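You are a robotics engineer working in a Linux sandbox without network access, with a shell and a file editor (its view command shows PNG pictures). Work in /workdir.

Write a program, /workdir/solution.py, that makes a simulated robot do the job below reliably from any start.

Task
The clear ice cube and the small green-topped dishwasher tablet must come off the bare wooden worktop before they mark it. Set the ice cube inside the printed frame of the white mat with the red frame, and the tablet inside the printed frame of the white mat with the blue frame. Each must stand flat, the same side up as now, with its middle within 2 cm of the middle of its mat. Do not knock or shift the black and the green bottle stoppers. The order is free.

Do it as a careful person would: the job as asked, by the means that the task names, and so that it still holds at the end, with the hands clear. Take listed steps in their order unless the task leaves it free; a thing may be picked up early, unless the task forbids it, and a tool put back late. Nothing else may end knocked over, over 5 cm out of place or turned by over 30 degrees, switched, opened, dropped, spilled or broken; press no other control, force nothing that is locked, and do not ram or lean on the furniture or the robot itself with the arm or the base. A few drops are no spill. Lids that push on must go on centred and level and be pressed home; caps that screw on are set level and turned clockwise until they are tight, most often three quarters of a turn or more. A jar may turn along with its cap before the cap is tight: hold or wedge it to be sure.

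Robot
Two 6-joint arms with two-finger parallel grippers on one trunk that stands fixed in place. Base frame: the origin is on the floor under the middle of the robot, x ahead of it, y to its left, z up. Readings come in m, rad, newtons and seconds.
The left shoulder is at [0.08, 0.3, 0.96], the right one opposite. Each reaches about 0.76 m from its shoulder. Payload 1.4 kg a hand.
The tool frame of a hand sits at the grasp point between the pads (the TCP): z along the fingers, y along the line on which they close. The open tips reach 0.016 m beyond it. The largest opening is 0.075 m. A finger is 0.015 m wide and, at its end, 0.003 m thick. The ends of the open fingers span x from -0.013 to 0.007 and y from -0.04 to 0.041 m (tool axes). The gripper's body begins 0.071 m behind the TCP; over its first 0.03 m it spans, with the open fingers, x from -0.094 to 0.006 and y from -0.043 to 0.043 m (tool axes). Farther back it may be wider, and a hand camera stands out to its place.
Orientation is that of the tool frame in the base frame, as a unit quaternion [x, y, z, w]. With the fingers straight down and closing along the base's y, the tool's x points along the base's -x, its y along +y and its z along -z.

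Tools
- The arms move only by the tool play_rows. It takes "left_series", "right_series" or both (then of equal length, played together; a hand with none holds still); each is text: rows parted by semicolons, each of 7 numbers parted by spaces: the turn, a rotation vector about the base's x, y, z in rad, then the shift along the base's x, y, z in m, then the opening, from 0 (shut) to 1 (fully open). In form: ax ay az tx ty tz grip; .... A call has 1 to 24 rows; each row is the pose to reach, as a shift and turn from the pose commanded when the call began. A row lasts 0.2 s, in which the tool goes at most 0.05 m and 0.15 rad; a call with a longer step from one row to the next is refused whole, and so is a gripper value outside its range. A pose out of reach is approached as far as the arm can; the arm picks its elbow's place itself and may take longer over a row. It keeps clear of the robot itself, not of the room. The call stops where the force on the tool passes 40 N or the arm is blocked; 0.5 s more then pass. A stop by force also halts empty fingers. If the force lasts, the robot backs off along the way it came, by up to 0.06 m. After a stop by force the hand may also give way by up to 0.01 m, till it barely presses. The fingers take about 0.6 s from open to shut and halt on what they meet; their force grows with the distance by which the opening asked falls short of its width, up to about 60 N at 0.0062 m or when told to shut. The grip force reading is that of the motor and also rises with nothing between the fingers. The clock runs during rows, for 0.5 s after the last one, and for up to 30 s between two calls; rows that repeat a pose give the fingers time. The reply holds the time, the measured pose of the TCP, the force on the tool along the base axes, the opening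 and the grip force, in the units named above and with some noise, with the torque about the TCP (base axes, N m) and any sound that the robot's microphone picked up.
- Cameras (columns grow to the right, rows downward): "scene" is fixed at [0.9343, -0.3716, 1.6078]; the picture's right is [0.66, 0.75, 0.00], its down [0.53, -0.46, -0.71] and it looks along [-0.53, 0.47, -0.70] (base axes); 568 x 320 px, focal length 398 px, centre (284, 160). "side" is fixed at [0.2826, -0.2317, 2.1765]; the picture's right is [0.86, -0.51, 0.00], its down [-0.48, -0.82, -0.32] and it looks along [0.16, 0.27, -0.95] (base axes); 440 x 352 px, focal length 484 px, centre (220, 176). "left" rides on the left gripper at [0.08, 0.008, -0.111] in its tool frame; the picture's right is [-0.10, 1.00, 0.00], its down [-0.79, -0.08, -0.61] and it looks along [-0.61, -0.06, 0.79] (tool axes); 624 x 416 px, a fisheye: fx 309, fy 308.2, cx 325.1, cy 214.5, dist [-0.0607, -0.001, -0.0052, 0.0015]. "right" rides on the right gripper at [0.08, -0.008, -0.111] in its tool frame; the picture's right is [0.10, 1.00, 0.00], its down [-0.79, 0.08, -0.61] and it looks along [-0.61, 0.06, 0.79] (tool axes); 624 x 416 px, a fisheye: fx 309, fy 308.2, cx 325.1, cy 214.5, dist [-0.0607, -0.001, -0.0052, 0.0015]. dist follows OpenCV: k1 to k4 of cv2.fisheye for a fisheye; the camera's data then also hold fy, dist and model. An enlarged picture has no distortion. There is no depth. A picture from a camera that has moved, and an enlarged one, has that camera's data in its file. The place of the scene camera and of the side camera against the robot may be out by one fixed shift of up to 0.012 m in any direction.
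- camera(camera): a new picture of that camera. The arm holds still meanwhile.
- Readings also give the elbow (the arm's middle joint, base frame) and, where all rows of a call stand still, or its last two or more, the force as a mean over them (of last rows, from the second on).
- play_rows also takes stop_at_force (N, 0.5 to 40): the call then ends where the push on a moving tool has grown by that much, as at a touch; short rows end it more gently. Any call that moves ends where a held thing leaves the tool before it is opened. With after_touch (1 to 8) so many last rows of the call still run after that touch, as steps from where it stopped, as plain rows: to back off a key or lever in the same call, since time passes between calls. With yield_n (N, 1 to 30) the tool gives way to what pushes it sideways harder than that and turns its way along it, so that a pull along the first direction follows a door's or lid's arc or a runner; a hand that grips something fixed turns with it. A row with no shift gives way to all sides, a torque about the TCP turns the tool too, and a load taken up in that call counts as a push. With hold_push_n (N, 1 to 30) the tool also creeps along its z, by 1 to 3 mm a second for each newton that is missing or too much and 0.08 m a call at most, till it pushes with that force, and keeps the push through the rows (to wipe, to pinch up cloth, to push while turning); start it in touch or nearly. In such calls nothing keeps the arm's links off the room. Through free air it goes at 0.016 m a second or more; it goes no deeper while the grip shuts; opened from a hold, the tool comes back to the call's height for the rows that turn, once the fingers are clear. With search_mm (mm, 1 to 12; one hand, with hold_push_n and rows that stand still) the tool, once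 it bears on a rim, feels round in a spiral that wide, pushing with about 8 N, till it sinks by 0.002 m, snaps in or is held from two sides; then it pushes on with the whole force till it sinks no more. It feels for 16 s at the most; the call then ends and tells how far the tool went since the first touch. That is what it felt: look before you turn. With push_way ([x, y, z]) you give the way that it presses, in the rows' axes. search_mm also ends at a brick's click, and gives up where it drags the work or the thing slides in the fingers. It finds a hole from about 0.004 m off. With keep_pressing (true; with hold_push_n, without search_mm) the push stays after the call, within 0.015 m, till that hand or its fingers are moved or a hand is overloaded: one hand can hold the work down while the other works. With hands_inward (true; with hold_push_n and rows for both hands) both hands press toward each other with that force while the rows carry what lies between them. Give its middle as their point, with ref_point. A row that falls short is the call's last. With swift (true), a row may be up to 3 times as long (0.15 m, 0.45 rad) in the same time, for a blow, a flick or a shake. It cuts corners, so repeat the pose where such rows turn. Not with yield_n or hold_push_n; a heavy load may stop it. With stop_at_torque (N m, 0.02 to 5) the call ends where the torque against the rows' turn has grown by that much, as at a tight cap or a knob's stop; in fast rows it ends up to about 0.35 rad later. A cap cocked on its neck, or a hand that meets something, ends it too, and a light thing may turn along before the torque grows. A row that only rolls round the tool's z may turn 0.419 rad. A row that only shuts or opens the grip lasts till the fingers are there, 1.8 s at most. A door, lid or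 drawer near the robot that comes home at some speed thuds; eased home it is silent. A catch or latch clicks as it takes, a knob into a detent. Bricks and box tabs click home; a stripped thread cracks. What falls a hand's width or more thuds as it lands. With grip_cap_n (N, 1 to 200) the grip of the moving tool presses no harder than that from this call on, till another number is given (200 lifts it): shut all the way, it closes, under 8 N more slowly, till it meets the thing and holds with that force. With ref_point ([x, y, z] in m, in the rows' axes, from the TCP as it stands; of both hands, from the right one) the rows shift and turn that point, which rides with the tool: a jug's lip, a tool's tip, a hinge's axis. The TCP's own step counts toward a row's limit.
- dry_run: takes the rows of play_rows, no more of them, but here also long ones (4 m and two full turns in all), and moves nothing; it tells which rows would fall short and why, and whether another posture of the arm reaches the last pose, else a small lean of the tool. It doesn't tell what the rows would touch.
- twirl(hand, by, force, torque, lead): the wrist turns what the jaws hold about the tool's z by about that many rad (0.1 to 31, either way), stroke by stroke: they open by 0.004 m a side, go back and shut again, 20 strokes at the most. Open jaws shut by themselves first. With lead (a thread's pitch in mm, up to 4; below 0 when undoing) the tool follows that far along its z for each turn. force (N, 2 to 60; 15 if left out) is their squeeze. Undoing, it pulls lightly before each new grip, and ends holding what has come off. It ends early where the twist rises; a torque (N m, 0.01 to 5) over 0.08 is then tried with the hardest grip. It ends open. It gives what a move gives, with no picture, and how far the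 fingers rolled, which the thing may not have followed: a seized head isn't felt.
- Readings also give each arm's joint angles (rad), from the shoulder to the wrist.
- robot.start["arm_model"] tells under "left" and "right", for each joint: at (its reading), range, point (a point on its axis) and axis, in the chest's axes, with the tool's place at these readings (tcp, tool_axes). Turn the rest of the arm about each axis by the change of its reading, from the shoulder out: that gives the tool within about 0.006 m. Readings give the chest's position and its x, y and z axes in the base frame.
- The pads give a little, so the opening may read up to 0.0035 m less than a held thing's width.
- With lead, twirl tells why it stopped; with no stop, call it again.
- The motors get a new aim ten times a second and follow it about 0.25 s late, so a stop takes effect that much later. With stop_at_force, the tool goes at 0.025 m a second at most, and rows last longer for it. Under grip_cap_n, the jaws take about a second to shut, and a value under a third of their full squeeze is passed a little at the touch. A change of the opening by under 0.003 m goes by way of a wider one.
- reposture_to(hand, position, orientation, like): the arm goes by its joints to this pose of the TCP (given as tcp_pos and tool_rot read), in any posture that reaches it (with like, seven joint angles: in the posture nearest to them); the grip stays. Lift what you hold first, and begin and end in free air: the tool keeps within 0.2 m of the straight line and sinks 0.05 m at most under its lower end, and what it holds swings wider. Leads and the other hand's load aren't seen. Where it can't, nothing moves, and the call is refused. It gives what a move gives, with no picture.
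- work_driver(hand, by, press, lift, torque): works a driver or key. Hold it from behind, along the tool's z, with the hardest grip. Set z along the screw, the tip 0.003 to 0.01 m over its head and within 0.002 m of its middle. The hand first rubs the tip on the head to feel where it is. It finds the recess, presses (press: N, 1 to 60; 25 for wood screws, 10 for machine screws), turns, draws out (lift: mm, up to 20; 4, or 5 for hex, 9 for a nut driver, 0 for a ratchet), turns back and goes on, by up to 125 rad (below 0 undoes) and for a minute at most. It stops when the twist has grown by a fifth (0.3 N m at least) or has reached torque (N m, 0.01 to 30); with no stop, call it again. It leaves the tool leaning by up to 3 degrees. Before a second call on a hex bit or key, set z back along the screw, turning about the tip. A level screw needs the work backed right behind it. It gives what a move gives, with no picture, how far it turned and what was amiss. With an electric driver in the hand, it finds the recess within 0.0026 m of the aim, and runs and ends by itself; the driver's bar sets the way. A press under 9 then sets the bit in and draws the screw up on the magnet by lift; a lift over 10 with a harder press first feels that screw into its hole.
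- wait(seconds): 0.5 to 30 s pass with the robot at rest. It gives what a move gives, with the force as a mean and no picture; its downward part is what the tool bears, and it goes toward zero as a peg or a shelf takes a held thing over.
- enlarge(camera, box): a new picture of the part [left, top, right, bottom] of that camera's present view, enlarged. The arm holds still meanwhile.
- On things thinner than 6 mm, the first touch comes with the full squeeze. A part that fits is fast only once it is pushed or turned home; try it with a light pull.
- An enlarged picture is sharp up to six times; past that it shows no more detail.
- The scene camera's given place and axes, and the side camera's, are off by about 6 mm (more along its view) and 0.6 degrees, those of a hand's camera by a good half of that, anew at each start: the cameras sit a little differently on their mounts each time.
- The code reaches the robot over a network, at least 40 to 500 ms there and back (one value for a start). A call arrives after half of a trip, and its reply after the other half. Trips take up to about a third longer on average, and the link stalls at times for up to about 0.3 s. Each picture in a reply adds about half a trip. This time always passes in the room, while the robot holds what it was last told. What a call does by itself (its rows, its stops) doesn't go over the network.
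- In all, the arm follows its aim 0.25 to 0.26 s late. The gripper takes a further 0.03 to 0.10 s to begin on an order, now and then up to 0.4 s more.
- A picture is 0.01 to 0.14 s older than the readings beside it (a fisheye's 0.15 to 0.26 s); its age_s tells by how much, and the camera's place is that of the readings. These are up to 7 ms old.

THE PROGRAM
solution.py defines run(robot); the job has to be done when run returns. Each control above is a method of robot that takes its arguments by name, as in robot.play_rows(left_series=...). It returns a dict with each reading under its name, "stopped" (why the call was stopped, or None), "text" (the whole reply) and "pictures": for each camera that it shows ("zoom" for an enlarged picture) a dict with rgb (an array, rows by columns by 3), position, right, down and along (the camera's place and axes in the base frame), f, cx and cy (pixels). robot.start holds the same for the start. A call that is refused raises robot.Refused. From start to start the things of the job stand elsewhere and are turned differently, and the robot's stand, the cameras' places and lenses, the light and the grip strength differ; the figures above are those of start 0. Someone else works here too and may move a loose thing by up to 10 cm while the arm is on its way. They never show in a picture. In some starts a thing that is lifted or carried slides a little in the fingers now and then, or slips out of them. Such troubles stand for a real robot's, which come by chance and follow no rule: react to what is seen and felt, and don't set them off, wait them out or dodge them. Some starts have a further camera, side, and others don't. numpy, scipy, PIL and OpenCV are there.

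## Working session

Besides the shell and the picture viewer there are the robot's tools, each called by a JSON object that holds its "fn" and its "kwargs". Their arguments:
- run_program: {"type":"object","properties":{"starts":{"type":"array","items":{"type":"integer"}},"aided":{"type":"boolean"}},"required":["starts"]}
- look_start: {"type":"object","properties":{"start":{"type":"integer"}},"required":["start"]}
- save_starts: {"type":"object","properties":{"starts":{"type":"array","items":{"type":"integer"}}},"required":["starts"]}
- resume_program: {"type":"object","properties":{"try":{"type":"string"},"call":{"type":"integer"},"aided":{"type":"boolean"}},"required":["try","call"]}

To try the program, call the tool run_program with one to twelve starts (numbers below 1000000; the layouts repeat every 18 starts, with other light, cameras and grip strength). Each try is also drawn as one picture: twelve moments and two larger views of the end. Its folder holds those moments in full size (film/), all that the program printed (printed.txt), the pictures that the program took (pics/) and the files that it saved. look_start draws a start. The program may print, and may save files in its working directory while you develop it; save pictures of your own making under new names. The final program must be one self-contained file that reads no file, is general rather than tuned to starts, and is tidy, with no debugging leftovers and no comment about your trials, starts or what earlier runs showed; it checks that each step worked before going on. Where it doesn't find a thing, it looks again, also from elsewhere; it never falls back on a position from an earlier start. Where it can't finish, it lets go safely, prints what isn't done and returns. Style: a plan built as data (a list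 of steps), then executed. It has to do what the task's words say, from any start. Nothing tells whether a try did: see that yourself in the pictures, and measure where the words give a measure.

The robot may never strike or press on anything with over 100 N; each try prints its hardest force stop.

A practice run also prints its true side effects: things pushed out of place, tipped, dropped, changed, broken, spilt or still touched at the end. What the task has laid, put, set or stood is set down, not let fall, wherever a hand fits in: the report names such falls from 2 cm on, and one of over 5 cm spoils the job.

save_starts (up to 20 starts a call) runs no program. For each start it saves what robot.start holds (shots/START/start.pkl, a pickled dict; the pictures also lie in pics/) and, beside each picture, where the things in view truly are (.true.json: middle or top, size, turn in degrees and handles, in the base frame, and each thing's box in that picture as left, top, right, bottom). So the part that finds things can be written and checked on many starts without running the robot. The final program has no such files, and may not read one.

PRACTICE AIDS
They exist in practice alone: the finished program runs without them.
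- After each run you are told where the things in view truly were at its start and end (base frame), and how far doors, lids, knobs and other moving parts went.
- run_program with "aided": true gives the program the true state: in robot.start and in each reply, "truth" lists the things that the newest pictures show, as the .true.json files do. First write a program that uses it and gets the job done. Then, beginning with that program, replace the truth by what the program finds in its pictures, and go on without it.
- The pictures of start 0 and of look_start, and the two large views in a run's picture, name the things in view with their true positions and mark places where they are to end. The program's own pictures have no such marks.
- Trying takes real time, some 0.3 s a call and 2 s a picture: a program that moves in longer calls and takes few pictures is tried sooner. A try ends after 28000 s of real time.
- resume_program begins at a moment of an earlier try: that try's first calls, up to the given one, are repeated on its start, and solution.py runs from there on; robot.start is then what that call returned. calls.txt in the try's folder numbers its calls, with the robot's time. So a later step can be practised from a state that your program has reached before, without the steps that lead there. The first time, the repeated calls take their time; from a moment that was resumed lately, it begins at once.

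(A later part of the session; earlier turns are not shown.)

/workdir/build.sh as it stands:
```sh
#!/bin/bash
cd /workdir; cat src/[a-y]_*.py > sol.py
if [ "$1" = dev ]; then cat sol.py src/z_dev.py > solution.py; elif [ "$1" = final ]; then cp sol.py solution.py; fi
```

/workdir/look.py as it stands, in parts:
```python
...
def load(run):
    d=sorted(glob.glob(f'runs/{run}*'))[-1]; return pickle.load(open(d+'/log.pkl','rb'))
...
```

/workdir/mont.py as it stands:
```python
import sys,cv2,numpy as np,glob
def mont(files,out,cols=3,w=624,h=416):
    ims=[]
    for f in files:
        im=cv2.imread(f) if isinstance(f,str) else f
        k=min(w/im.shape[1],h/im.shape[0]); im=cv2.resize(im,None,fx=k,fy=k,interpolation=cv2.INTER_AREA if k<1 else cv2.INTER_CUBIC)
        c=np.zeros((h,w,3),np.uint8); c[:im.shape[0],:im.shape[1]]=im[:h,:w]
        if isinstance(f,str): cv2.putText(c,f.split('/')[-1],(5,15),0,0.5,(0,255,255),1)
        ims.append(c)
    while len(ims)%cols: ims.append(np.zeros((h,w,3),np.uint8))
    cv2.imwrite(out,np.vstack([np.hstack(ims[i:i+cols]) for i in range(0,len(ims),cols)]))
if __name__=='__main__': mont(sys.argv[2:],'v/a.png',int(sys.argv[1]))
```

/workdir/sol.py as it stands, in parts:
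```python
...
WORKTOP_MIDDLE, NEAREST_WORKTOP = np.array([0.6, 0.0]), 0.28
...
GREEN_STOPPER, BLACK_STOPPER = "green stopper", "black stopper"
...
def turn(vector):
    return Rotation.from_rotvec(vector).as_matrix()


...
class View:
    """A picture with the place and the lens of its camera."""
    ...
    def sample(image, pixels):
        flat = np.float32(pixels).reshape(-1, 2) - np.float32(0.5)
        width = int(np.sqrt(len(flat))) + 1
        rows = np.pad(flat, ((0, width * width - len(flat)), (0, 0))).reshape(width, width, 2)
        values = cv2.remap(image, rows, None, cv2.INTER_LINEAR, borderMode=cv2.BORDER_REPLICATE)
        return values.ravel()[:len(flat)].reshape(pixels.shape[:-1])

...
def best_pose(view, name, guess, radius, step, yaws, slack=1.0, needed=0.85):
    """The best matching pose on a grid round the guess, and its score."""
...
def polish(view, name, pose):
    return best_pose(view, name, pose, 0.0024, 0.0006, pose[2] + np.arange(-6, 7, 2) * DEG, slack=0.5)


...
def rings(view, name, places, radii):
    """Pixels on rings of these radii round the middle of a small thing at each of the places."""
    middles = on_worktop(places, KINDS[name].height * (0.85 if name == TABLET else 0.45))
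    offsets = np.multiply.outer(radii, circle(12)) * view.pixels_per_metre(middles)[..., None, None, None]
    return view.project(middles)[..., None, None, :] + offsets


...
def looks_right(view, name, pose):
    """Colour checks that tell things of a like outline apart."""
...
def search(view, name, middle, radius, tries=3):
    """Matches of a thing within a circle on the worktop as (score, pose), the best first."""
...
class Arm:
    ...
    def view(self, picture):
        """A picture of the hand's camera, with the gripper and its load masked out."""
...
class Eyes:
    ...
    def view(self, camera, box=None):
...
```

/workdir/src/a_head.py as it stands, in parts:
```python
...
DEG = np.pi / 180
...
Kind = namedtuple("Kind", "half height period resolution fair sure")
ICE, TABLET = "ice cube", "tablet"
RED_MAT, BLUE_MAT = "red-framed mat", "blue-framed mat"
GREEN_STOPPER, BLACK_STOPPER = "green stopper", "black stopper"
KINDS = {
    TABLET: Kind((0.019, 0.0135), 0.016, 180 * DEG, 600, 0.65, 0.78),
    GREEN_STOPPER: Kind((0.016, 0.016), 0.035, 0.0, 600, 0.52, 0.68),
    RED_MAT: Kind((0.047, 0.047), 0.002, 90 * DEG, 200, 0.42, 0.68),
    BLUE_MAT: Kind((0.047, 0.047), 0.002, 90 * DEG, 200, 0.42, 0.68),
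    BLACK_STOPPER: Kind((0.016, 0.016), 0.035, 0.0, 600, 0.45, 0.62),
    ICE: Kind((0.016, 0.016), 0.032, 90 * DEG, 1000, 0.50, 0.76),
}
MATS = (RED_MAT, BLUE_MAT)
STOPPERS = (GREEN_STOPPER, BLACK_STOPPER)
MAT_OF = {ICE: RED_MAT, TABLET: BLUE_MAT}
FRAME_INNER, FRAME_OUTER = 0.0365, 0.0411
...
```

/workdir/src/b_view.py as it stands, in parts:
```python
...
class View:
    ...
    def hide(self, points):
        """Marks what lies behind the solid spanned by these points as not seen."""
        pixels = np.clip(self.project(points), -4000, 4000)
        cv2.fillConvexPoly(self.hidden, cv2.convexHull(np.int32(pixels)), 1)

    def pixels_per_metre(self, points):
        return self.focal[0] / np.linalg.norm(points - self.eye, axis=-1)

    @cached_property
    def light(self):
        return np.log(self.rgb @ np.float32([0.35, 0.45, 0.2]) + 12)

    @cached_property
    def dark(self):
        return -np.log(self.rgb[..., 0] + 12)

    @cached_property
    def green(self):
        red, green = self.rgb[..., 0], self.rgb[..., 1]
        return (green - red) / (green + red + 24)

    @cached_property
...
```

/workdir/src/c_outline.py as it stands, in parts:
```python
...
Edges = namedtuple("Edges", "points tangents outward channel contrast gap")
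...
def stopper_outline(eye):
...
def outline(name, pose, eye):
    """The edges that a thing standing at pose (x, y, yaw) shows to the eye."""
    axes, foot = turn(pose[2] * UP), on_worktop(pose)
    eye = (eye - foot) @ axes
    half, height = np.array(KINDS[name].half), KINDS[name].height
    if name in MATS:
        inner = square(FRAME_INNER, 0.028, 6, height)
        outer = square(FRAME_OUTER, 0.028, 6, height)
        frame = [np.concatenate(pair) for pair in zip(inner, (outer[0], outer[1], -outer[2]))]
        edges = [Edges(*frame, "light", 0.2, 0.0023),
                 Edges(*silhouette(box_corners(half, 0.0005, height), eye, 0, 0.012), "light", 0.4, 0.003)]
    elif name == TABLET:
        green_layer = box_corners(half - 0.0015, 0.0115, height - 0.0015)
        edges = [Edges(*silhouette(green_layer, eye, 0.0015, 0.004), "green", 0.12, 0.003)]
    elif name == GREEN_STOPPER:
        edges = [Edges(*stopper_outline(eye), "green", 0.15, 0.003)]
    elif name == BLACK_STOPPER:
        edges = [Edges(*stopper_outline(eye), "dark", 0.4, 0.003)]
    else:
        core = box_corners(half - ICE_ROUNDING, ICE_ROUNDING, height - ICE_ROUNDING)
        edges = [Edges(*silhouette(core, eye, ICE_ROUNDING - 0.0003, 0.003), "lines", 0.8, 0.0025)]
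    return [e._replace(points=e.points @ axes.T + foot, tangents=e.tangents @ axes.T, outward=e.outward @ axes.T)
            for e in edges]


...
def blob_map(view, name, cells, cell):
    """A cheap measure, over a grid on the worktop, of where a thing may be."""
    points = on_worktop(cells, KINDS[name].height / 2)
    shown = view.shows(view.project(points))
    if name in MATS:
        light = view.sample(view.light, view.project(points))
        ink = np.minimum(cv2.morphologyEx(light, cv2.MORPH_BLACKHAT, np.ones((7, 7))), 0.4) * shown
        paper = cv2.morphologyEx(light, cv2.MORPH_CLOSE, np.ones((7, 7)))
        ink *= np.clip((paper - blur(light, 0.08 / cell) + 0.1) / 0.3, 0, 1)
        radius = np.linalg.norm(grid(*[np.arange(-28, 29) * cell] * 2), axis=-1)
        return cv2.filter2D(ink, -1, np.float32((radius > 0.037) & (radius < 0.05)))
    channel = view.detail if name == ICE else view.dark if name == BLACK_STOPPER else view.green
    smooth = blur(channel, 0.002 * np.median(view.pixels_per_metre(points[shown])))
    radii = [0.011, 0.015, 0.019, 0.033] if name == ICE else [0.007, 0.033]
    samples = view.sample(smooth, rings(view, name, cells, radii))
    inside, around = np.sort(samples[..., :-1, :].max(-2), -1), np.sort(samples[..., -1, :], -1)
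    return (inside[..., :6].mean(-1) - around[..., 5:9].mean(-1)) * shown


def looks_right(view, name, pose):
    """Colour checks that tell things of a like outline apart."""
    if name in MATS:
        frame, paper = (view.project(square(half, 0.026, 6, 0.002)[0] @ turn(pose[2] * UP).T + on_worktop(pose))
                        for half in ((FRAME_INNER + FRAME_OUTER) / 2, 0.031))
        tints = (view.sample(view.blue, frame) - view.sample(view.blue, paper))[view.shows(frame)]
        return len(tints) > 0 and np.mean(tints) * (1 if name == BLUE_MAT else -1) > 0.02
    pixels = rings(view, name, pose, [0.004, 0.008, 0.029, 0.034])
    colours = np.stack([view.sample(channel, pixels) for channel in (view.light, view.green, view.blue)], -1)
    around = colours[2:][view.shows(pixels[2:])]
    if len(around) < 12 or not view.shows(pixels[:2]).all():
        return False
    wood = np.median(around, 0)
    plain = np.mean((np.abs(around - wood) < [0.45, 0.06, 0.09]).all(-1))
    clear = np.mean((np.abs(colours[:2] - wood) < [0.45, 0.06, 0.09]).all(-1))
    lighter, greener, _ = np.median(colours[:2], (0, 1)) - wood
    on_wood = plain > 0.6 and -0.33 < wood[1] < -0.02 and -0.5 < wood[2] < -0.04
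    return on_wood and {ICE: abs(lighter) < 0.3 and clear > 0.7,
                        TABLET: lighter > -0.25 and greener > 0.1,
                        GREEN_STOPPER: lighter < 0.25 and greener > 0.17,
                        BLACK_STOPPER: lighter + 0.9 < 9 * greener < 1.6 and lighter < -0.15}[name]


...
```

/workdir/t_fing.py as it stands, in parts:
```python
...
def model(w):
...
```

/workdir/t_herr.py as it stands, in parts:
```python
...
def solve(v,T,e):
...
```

View /workdir/v/a.png

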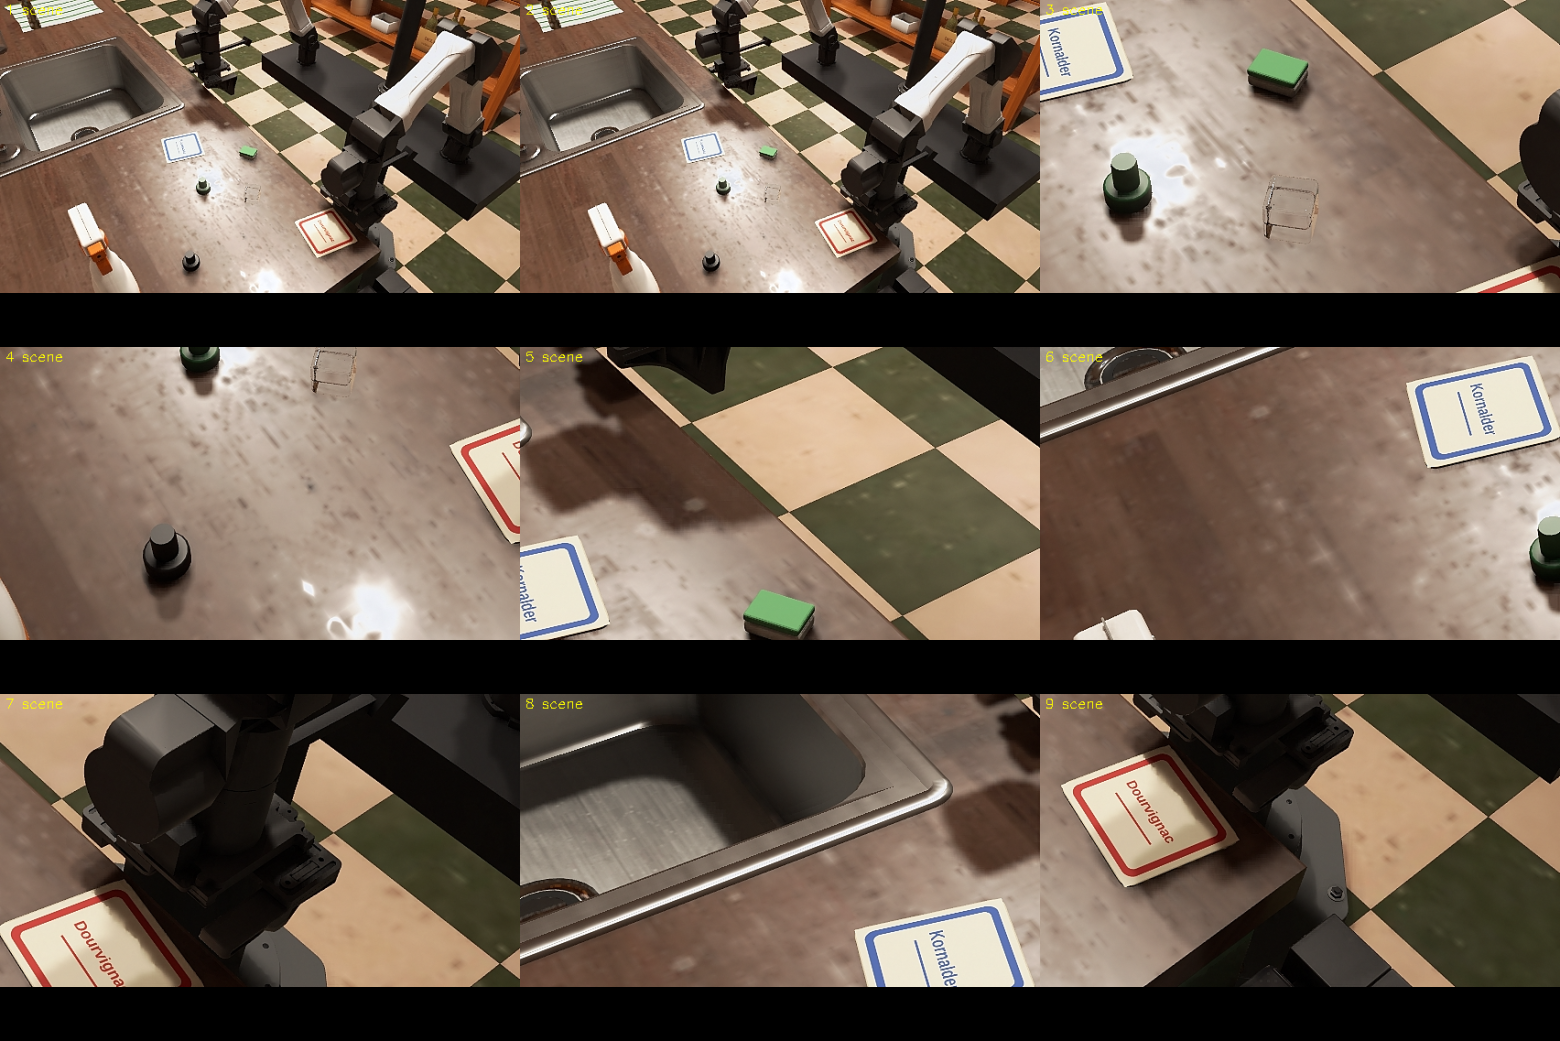

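```bash
cd /workdir && cat > t_g.py <<'E'
from look import *
L=load('010_start4')
n,k,r=L['calls'][2]; v=View(r['pictures']['zoom'],'scene')
true=np.array([0.68-0.014,0.07-0.023,0])
s,p=best_pose(v,GREEN_STOPPER,true,0.012,0.002,[0]); s,p=polish(v,GREEN_STOPPER,p); print(s,p,looks_right(v,GREEN_STOPPER,p))
pixels = rings(v, GREEN_STOPPER, p, [0.004, 0.008, 0.029, 0.034])
colours = np.stack([v.sample(channel, pixels) for channel in (v.light, v.green, v.blue)], -1)
np.set_printoptions(precision=2,suppress=True,linewidth=200)
print(colours.transpose(2,0,1))
print(search(v,GREEN_STOPPER,WORKTOP_MIDDLE,0.5))
E
python3 t_g.py; cat t_spot.py
```

```text
0.3215525534845168 [0.6694 0.0454 0.    ] False
[[[ 3.69  3.65  3.59  3.53  3.51  3.52  3.56  3.62  3.65  3.71  3.77  3.74]
  [ 3.88  3.68  3.47  3.31  3.33  3.23  3.44  3.61  5.29  5.25  3.86  4.01]
  [ 5.52  5.52  4.62  4.09  5.34  5.32  5.35  5.35  5.39  5.51  5.53  5.53]
  [ 5.52  5.52  5.52  4.5   5.33  5.32  5.35  5.37  5.39  5.48  5.44  5.54]]

 [[ 0.02  0.02  0.03  0.03  0.05  0.02  0.03  0.04  0.03  0.03  0.02  0.01]
  [ 0.06  0.03  0.01  0.02  0.05  0.04  0.    0.04  0.02  0.02  0.07  0.03]
  [ 0.01  0.   -0.08 -0.13 -0.03 -0.04 -0.04 -0.03 -0.02 -0.01  0.01  0.  ]
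  [ 0.   -0.   -0.01 -0.11 -0.04 -0.04 -0.03 -0.03 -0.03 -0.01 -0.02  0.  ]]

 [[-0.11 -0.11 -0.1  -0.11 -0.11 -0.13 -0.12 -0.13 -0.13 -0.11 -0.11 -0.12]
  [-0.08 -0.1  -0.1  -0.11 -0.1  -0.16 -0.26 -0.14 -0.04 -0.04 -0.14 -0.1 ]
  [ 0.02  0.01 -0.14 -0.22 -0.06 -0.07 -0.06 -0.06 -0.05 -0.02  0.02  0.01]
  [ 0.01 -0.01 -0.02 -0.19 -0.07 -0.07 -0.06 -0.06 -0.05 -0.03 -0.04  0.01]]]
[(np.float64(0.31780946254730225), array([0.51, 0.01, 0.  ]))]
from data import *
from sol import *
import sys
from multiprocessing import Pool
def job(d):
    rec=[]
    L=load(d); T=pickle.load(open('layouts.pkl','rb'))[int(d.split('start')[1])%18]
    for i,e in enumerate(L[1:]):
        v=View(e[2]['pictures']['zoom'],e[1])
        for name in (ICE,TABLET,*STOPPERS):
            u=v.project(on_worktop(T[name],0.015)); vis=bool(((u>70)&(u<v.size-70)).all())
            cs=search(v,name,(0.6,0),0.7)
            hit=False
            for sc,pose in cs:
                near=min(T,key=lambda k:apart(T[k],pose)); near=near if apart(T[near],pose)<0.035 else None
                if near==name and hit: continue
                hit|=near==name
                rec.append(dict(d=d,i=i+1,cam=e[1],name=name,sc=sc,pose=pose,near=near,vis=vis))
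            if vis and not hit: print('MISS',d,i+1,e[1],name)
    return rec
def report(rec):
  np.set_printoptions(precision=2,suppress=True,linewidth=200)
  for name in sorted({r['name'] for r in rec}):
    tp=[r['sc'] for r in rec if r['name']==name and r['near']==name and r['vis']]
    fp=sorted([r for r in rec if r['name']==name and r['near']!=name],key=lambda r:-r['sc'])
    print(name,len(tp),np.sort(tp)[:12],np.median(tp))
    for r in fp[:6]: print('  FP %.2f'%r['sc'],r['d'][-2:],r['i'],r['near'],r['pose'][:2])
if __name__=='__main__':
    rec=sum(Pool(2).map(job,sorted(glob.glob('runs/007_*'))),[]); report(rec); pickle.dump(rec,open('rec.pkl','wb'))
```

```bash
cd /workdir && cat > t_fric.py <<'E'
from look import *
np.set_printoptions(precision=1,suppress=True,linewidth=200)
def fk(model,chest,q):
    R=np.eye(3); t=np.zeros(3); J=[]
    for at,p,a,qq in zip(model['at'],np.array(model['point'])+chest,np.array(model['axis']),q):
        p2=R@p+t; a2=R@a; J.append((p2,a2)); S=turn(a2*(qq-at)); R=S@R; t=S@(t-p2)+p2
    tcp=R@(np.array(model['tcp'])+chest)+t
    return tcp,R@np.array(model['tool_axes']).T,np.array([np.r_[a,np.cross(a,tcp-p)] for p,a in J]).T
act=[0,1,3,4,5,6]
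for run in sys.argv[1:]:
    L=load(run); st=L['start']; chest=np.array(st['chest position'])
    for side in ('left','right'):
        m=st['arm_model'][side]
        cp=np.array(st[side+'_tcp_pos']); cR=Rotation.from_quat(st[side+'_tool_rot']).as_matrix(); q0=np.array(st[side+'_joint angles'])
        for n,k,r in L['calls']:
            if n!='play_rows' or side+'_series' not in k: continue
            row=np.array(k[side+'_series'].split(';')[-1].split(),float)
            cp=cp+row[3:6]; cR=turn(row[:3])@cR
            p=np.array(r[side+'_tcp_pos']); R=Rotation.from_quat(r[side+'_tool_rot']).as_matrix(); q=np.array(r[side+'_joint angles'])
            tcp,F,J=fk(m,chest,q)
            d=np.r_[Rotation.from_matrix(cR@R.T).as_rotvec(),cp-p]
            print(run,side[0],'dq',(q-q0)[act]*1e3,'off',np.linalg.solve(J[:,act],d)*1e3,'dz%.1f'%(d[5]*1e3),r['stopped'] and r['stopped'][:30] or '')
            if r['stopped']: cp,cR=p,R
            q0=q
E
python3 t_fric.py 010_start1 010_start7 008_start0 | awk '{$1="";print}' | cut -c1-170
```

```text
 r dq [1243. 225. -112. -726. -21. 616.] off [ 2. 10.9 -11.6 -5. 2.6 -2.1] dz0.1
 r dq [ 24. 0. -1. -38. 1. 24.] off [ 2.5 0.4 -2.4 -12. 4.2 9.6] dz2.0
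 r dq [ 2. 47. 80. -161. 4. 19.] off [ 0.4 10.5 2.2 -2.9 0.5 1.6] dz-5.2
 r dq [-2. 9. 3. 0. -2. -3.] off [ 0.4 13. 1.9 7.4 -1.5 -1.5] dz-7.4
 r dq [ 2. 90. 30. -89. 2. 0.] off [ 0.8 10.9 5.8 -12.9 -2.8 0.2] dz-5.7
 r dq [ 2. 14. 9. -44. 0. 2.] off [ 0.7 8.9 3.4 -5.1 -1.3 5.9] dz-4.8
 r dq [ 0. 2. 5. -8. 0. 7.] off [ 0.8 6. 1.5 -1.5 -1. -0.8] dz-3.2
 r dq [ 2. -23. -2. 45. 2. 0.] off [ 0.3 -15.4 -9.1 10.3 -0.4 0.7] dz9.2
 r dq [0. 0. 0. 0. 0. 0.] off [ -0.2 -14.2 -11.2 13. -1.3 0.5] dz9.1
 r dq [0. 0. 0. 0. 0. 0.] off [ -0.2 -14.2 -10.9 12.6 -1.3 0.5] dz9.0
 r dq [0. 0. 0. 0. 0. 0.] off [ -0.2 -14. -10.2 11.9 -1.3 0.5] dz8.8
 r dq [0. 0. 0. 0. 0. 0.] off [ -0.2 -14.5 -9.2 11.3 -1.3 0.4] dz8.7
 r dq [ 116. 41. -136. 82. 64. 89.] off [ 4.3 9.6 -11.5 5.6 7.6 5.9] dz-1.0
 r dq [ -75. -102. 159. -84. -35. -56.] off [-6.7 3.7 10.5 30.2 -4.2 -2.8] dz-9.2
 r dq [-1. 0. 0. 2. -3. 0.] off [-5. 3.5 10.5 29.6 -1.3 -4.2] dz-9.0
 r dq [0. 0. 0. 0. 0. 0.] off [-4.8 3.7 10.1 29.7 -1.2 -4.1] dz-9.0
 r dq [0. 0. 0. 0. 0. 0.] off [-4.6 4. 9.8 29.7 -1.1 -3.9] dz-9.0
 r dq [0. 0. 0. 0. 0. 0.] off [-4.8 4.3 9.8 29.5 -1.2 -4. ] dz-9.1
 r dq [ 73. 100. -147. 73. 42. 50.] off [ 4.1 28.5 -1.6 35. 2. 9.2] dz-16.9
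 r dq [-72. -87. 149. -68. -44. -50.] off [-6.6 10.8 19.6 51.6 -0.6 -2.1] dz-18.0
 r dq [-3. 0. 0. 2. -3. 0.] off [-4.5 9.4 22.3 46.4 1.4 -3.5] dz-17.7
 r dq [ 0. 0. 0. 2. -2. 0.] off [-4.3 9.7 21.9 46.4 1.5 -3.3] dz-17.7
 r dq [0. 0. 0. 0. 0. 0.] off [-4.1 10. 21.6 46.5 1.7 -3.2] dz-17.7
 r dq [ 0. 0. -2. 0. 0. 0.] off [-3.9 10.1 21.4 46.7 1.8 -3. ] dz-17.7
 r dq [ 75. 90. -134. 68. 52. 59.] off [ 4.3 30.7 -2.1 48.2 -3.3 2.4] dz-19.0
 r dq [-70. -89. 130. -65. -49. -59.] off [ -8.3 10.4 22.3 60.3 -4.6 -12.5] dz-19.8
 l dq [ -2. -56. -56. 127. -2. 0.] off [ 1.8 -16.2 -4.5 4.7 -0.1 -0.1] dz6.1
 l dq [ 0. -148. -124. 273. 0. 0.] off [ 1.3 -14.5 -2.5 0.9 -0.1 -0.6] dz4.5
 l dq [ 185. 157. -218. -534. -333. -463.] off [ 2.8 8.9 -7.8 -6.6 -9.3 -9.2] dz-0.4
 l dq [ 7. -31. 77. -62. -23. -1.] off [ 5.2 -23.4 13.8 -15. -6.3 -4.2] dz7.5
 l dq [ 28. -7. 106. -158. 7. 15.] off [ 4.3 2.7 22.2 -17.2 6.2 7.3] dz-7.6
 l dq [ 2. 19. 23. -14. 10. 16.] off [ 1.8 13. 2.6 -2.7 6.3 2. ] dz-6.9
 l dq [ -7. -11. -28. 73. 0. -2.] off [ -4.4 -11.1 -13.8 6.2 -2.5 -8.7] dz9.3
 l dq [ 164. 81. -266. 82. 123. 156.] off [ 5.3 4.3 -0.9 1.4 9.4 7.6] dz-2.1
 l dq [ 5. 7. 6. -2. 0. 15.] off [ 5.7 13.1 2.6 3.3 3.7 7.5] dz-7.8
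 l dq [ 17. 73. 64. -122. 3. 12.] off [ 3.9 10.1 11.3 -6.5 4. 8. ] dz-8.6
 l dq [ 14. 63. 56. -119. 7. 11.] off [ 1.4 13.5 5.1 -11.2 1.4 7.1] dz-7.6
 l dq [ 0. 14. 7. -29. 0. 0.] off [ 1.7 13.1 0.3 -6.1 -1.9 5.6] dz-6.2
 l dq [ 0. 3. 5. -9. 0. 3.] off [ 1.2 10.1 -5.9 1.4 -1.1 2.3] dz-3.2
 l dq [-3. -8. -8. 49. 0. 0.] off [ -1.5 -20.7 -6.9 6.1 -4.3 -1.8] dz12.6
 l dq [0. 0. 0. 0. 0. 0.] off [ -1.4 -21. -5.6 5.1 -4.3 -1.7] dz12.4
 l dq [0. 0. 0. 0. 0. 0.] off [ -1.4 -20.6 -5.2 4.7 -4.8 -3.6] dz12.1
 l dq [ 0. 0. -2. 0. 0. 0.] off [ -1.5 -18.6 -7.2 6.6 -5.1 -3.8] dz11.6
 l dq [0. 0. 0. 0. 0. 0.] off [ -1.5 -18.5 -6.2 5.5 -5.1 -3.8] dz11.3
 l dq [ -84. -152. 169. 0. -45. -68.] off [ -6.1 -16.9 6.6 -7.5 -14.3 -9.7] dz6.9
 l dq [ 91. 40. -61. -12. 38. 67.] off [ 6.4 9.9 -8.3 -6.7 6.6 5.4] dz-1.2
 l dq [ 0. 0. -2. 0. 0. 0.] off [ 5.9 9.1 -6.7 -7.4 6.2 5. ] dz-1.3
 l dq [0. 2. 0. 0. 0. 0.] off [ 5.8 8.6 -5.9 -7.6 6.2 4.9] dz-1.3
 l dq [ 0. 0. -1. 0. 0. 0.] off [ 5.4 8.3 -5.4 -7.7 5.9 4.6] dz-1.3
 l dq [0. 0. 0. 0. 0. 0.] off [ 5.2 7.7 -4.3 -8.3 5.8 4.5] dz-1.4
 l dq [-84. -18. 78. -11. -30. -61.] off [ -5.6 -19.3 4.3 -5.3 -12.3 -5. ] dz8.6
 l dq [ 86. 12. -80. 7. 32. 64.] off [ 4.4 11.6 -7.6 -0.3 5.8 6.1] dz-3.0
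 l dq [ 0. 2. 0. -2. -2. 0.] off [ 3.8 11.7 -12.2 4.3 5.4 5.6] dz-1.9
 l dq [0. 0. 0. 0. 0. 0.] off [ 3.6 11.6 -12. 4.2 5.3 5.4] dz-1.9
 l dq [0. 0. 0. 0. 0. 0.] off [ 3.6 11.6 -12. 4.2 5.3 5.4] dz-1.9
 l dq [0. 0. 0. 0. 0. 0.] off [ 3.4 11.4 -12.1 4.6 5.2 5.3] dz-1.8
 l dq [-86. -12. 68. 9. -31. -63.] off [ -6.2 -16.6 5.9 -4.8 -8.6 -6.8] dz6.6
 l dq [ 84. 17. -73. 0. 35. 61.] off [ 5.1 8.1 -2.3 -4.2 6.5 6.8] dz-2.8
```

```bash
cd /workdir && python3 - <<'E'
import re
def sub(f,a,b,n=1):
    s=open(f).read(); assert a in s,(f,a); open(f,'w').write(s.replace(a,b) if n==0 else s.replace(a,b,n))
sub('src/a_head.py','''GREEN_STOPPER, BLACK_STOPPER = "green stopper", "black stopper"
''','''MATS, STOPPERS = (RED_MAT, BLUE_MAT), ("first stopper", "second stopper")
''')
sub('src/a_head.py','''    GREEN_STOPPER: Kind((0.016, 0.016), 0.035, 0.0, 600, 0.52, 0.68),
    RED_MAT: Kind((0.047, 0.047), 0.002, 90 * DEG, 200, 0.42, 0.68),
    BLUE_MAT: Kind((0.047, 0.047), 0.002, 90 * DEG, 200, 0.42, 0.68),
    BLACK_STOPPER: Kind((0.016, 0.016), 0.035, 0.0, 600, 0.45, 0.62),
''','''    **dict.fromkeys(MATS, Kind((0.047, 0.047), 0.002, 90 * DEG, 200, 0.42, 0.68)),
    **dict.fromkeys(STOPPERS, Kind((0.016, 0.016), 0.035, 0.0, 600, 0.52, 0.70)),
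''')
sub('src/a_head.py','''MATS = (RED_MAT, BLUE_MAT)
STOPPERS = (GREEN_STOPPER, BLACK_STOPPER)
''','')
sub('src/b_view.py','''    @cached_property
    def blue(self):''','''    @cached_property
    def dark_or_green(self):
        return self.dark + 2 * self.green

    @cached_property
    def blue(self):''')
sub('src/c_outline.py','''    elif name == GREEN_STOPPER:
        edges = [Edges(*stopper_outline(eye), "green", 0.15, 0.003)]
    elif name == BLACK_STOPPER:
        edges = [Edges(*stopper_outline(eye), "dark", 0.4, 0.003)]
''','''    elif name in STOPPERS:
        edges = [Edges(*stopper_outline(eye), "dark_or_green", 0.6, 0.003)]
''')
sub('src/c_outline.py','view.dark if name == BLACK_STOPPER else view.green','view.green if name == TABLET else view.dark_or_green')
sub('src/c_outline.py','''    on_wood = plain > 0.6 and -0.33 < wood[1] < -0.02 and -0.5 < wood[2] < -0.04
    return on_wood and {ICE: abs(lighter) < 0.3 and clear > 0.7,
                        TABLET: lighter > -0.25 and greener > 0.1,
                        GREEN_STOPPER: lighter < 0.25 and greener > 0.17,
                        BLACK_STOPPER: lighter + 0.9 < 9 * greener < 1.6 and lighter < -0.15}[name]
''','''    glare = 0.06 * (wood[0] > np.log(170))
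    if plain < 0.6 or not (-0.33 < wood[1] < glare - 0.02 and -0.5 < wood[2] < glare - 0.04):
        return False
    if name == ICE:
        return abs(lighter) < 0.3 and clear > 0.7
    if name == TABLET:
        return greener > 0.1 and wood[0] + lighter > min(wood[0] - 0.25, np.log(110))
    return lighter + 0.9 < 9 * greener and (lighter < -0.15 or (lighter < 0.25 and greener > 0.17))
''')
s=open('t_spot.py').read()
s=s.replace("for name in (ICE,TABLET,*STOPPERS):","for tname in (ICE,TABLET,'green stopper','black stopper'):\n            name=STOPPERS[0] if 'stop' in tname else tname").replace("T[name]","T[tname]").replace("near==name","near==tname").replace("name=name,sc","name=tname,sc").replace("e[1],name)","e[1],tname)")
s=s.replace("r['near']!=name]","r['near']!=name and not ('stop' in name and 'stop' in str(r['near']))]")
open('t_spot.py','w').write(s)
E
./build.sh; time python3 t_spot.py; sed -i 's/GREEN_STOPPER/STOPPERS[0]/g' t_g.py; python3 t_g.py | sed -n '1p;$p'
```

```text
MISS runs/007_start29 2 scene tablet
black stopper 27 [0.57 0.59 0.59 0.6  0.61 0.61 0.64 0.64 0.65 0.69 0.69 0.7 ] 0.7152090072631836
  FP 0.59 18 18 None [0.29 0.36]
  FP 0.41 27 9 None [ 0.3  -0.45]
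  FP 0.41 18 6 None [ 0.42 -0.23]
  FP 0.41 22 1 None [0.36 0.06]
  FP 0.40 22 12 tablet [0.54 0.04]
  FP 0.39 22 10 tablet [0.54 0.04]
green stopper 27 [0.63 0.67 0.73 0.74 0.79 0.8  0.83 0.84 0.84 0.89 0.89 0.9 ] 0.9250821144350113
  FP 0.59 18 18 None [0.29 0.36]
  FP 0.41 27 9 None [ 0.3  -0.45]
  FP 0.41 18 6 None [ 0.42 -0.23]
  FP 0.41 22 1 None [0.36 0.06]
  FP 0.40 22 12 tablet [0.54 0.04]
  FP 0.39 22 10 tablet [0.54 0.04]
ice cube 27 [0.73 0.76 0.76 0.79 0.79 0.8  0.81 0.87 0.89 0.89 0.89 0.89] 0.8943250726663811
  FP 0.80 19 17 None [ 0.3  -0.26]
  FP 0.73 24 3 None [0.53 0.28]
  FP 0.66 20 17 None [0.31 0.  ]
  FP 0.64 18 18 None [0.44 0.36]
  FP 0.62 29 6 None [ 0.48 -0.19]
  FP 0.61 29 18 None [0.46 0.28]
tablet 29 [0.82 0.85 0.9  0.9  0.93 0.93 0.94 0.94 0.94 0.94 0.94 0.94] 0.9581366221110026
  FP 0.65 29 5 red-framed mat [0.6  0.28]
  FP 0.64 28 14 red-framed mat [0.46 0.11]
  FP 0.60 18 10 green stopper [0.61 0.  ]
  FP 0.58 23 1 None [0.57 0.21]
  FP 0.57 26 17 green stopper [ 0.43 -0.61]
  FP 0.56 29 8 None [ 0.56 -0.02]
0.7728674570719402 [0.6702 0.0476 0.    ] True
[(np.float64(0.6381731669108073), array([0.67, 0.05, 0.  ])), (np.float64(0.3874810302816313), array([0.42, 0.18, 0.  ]))]
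real	0m39.001s
user	1m12.886s
sys	0m0.791s
```

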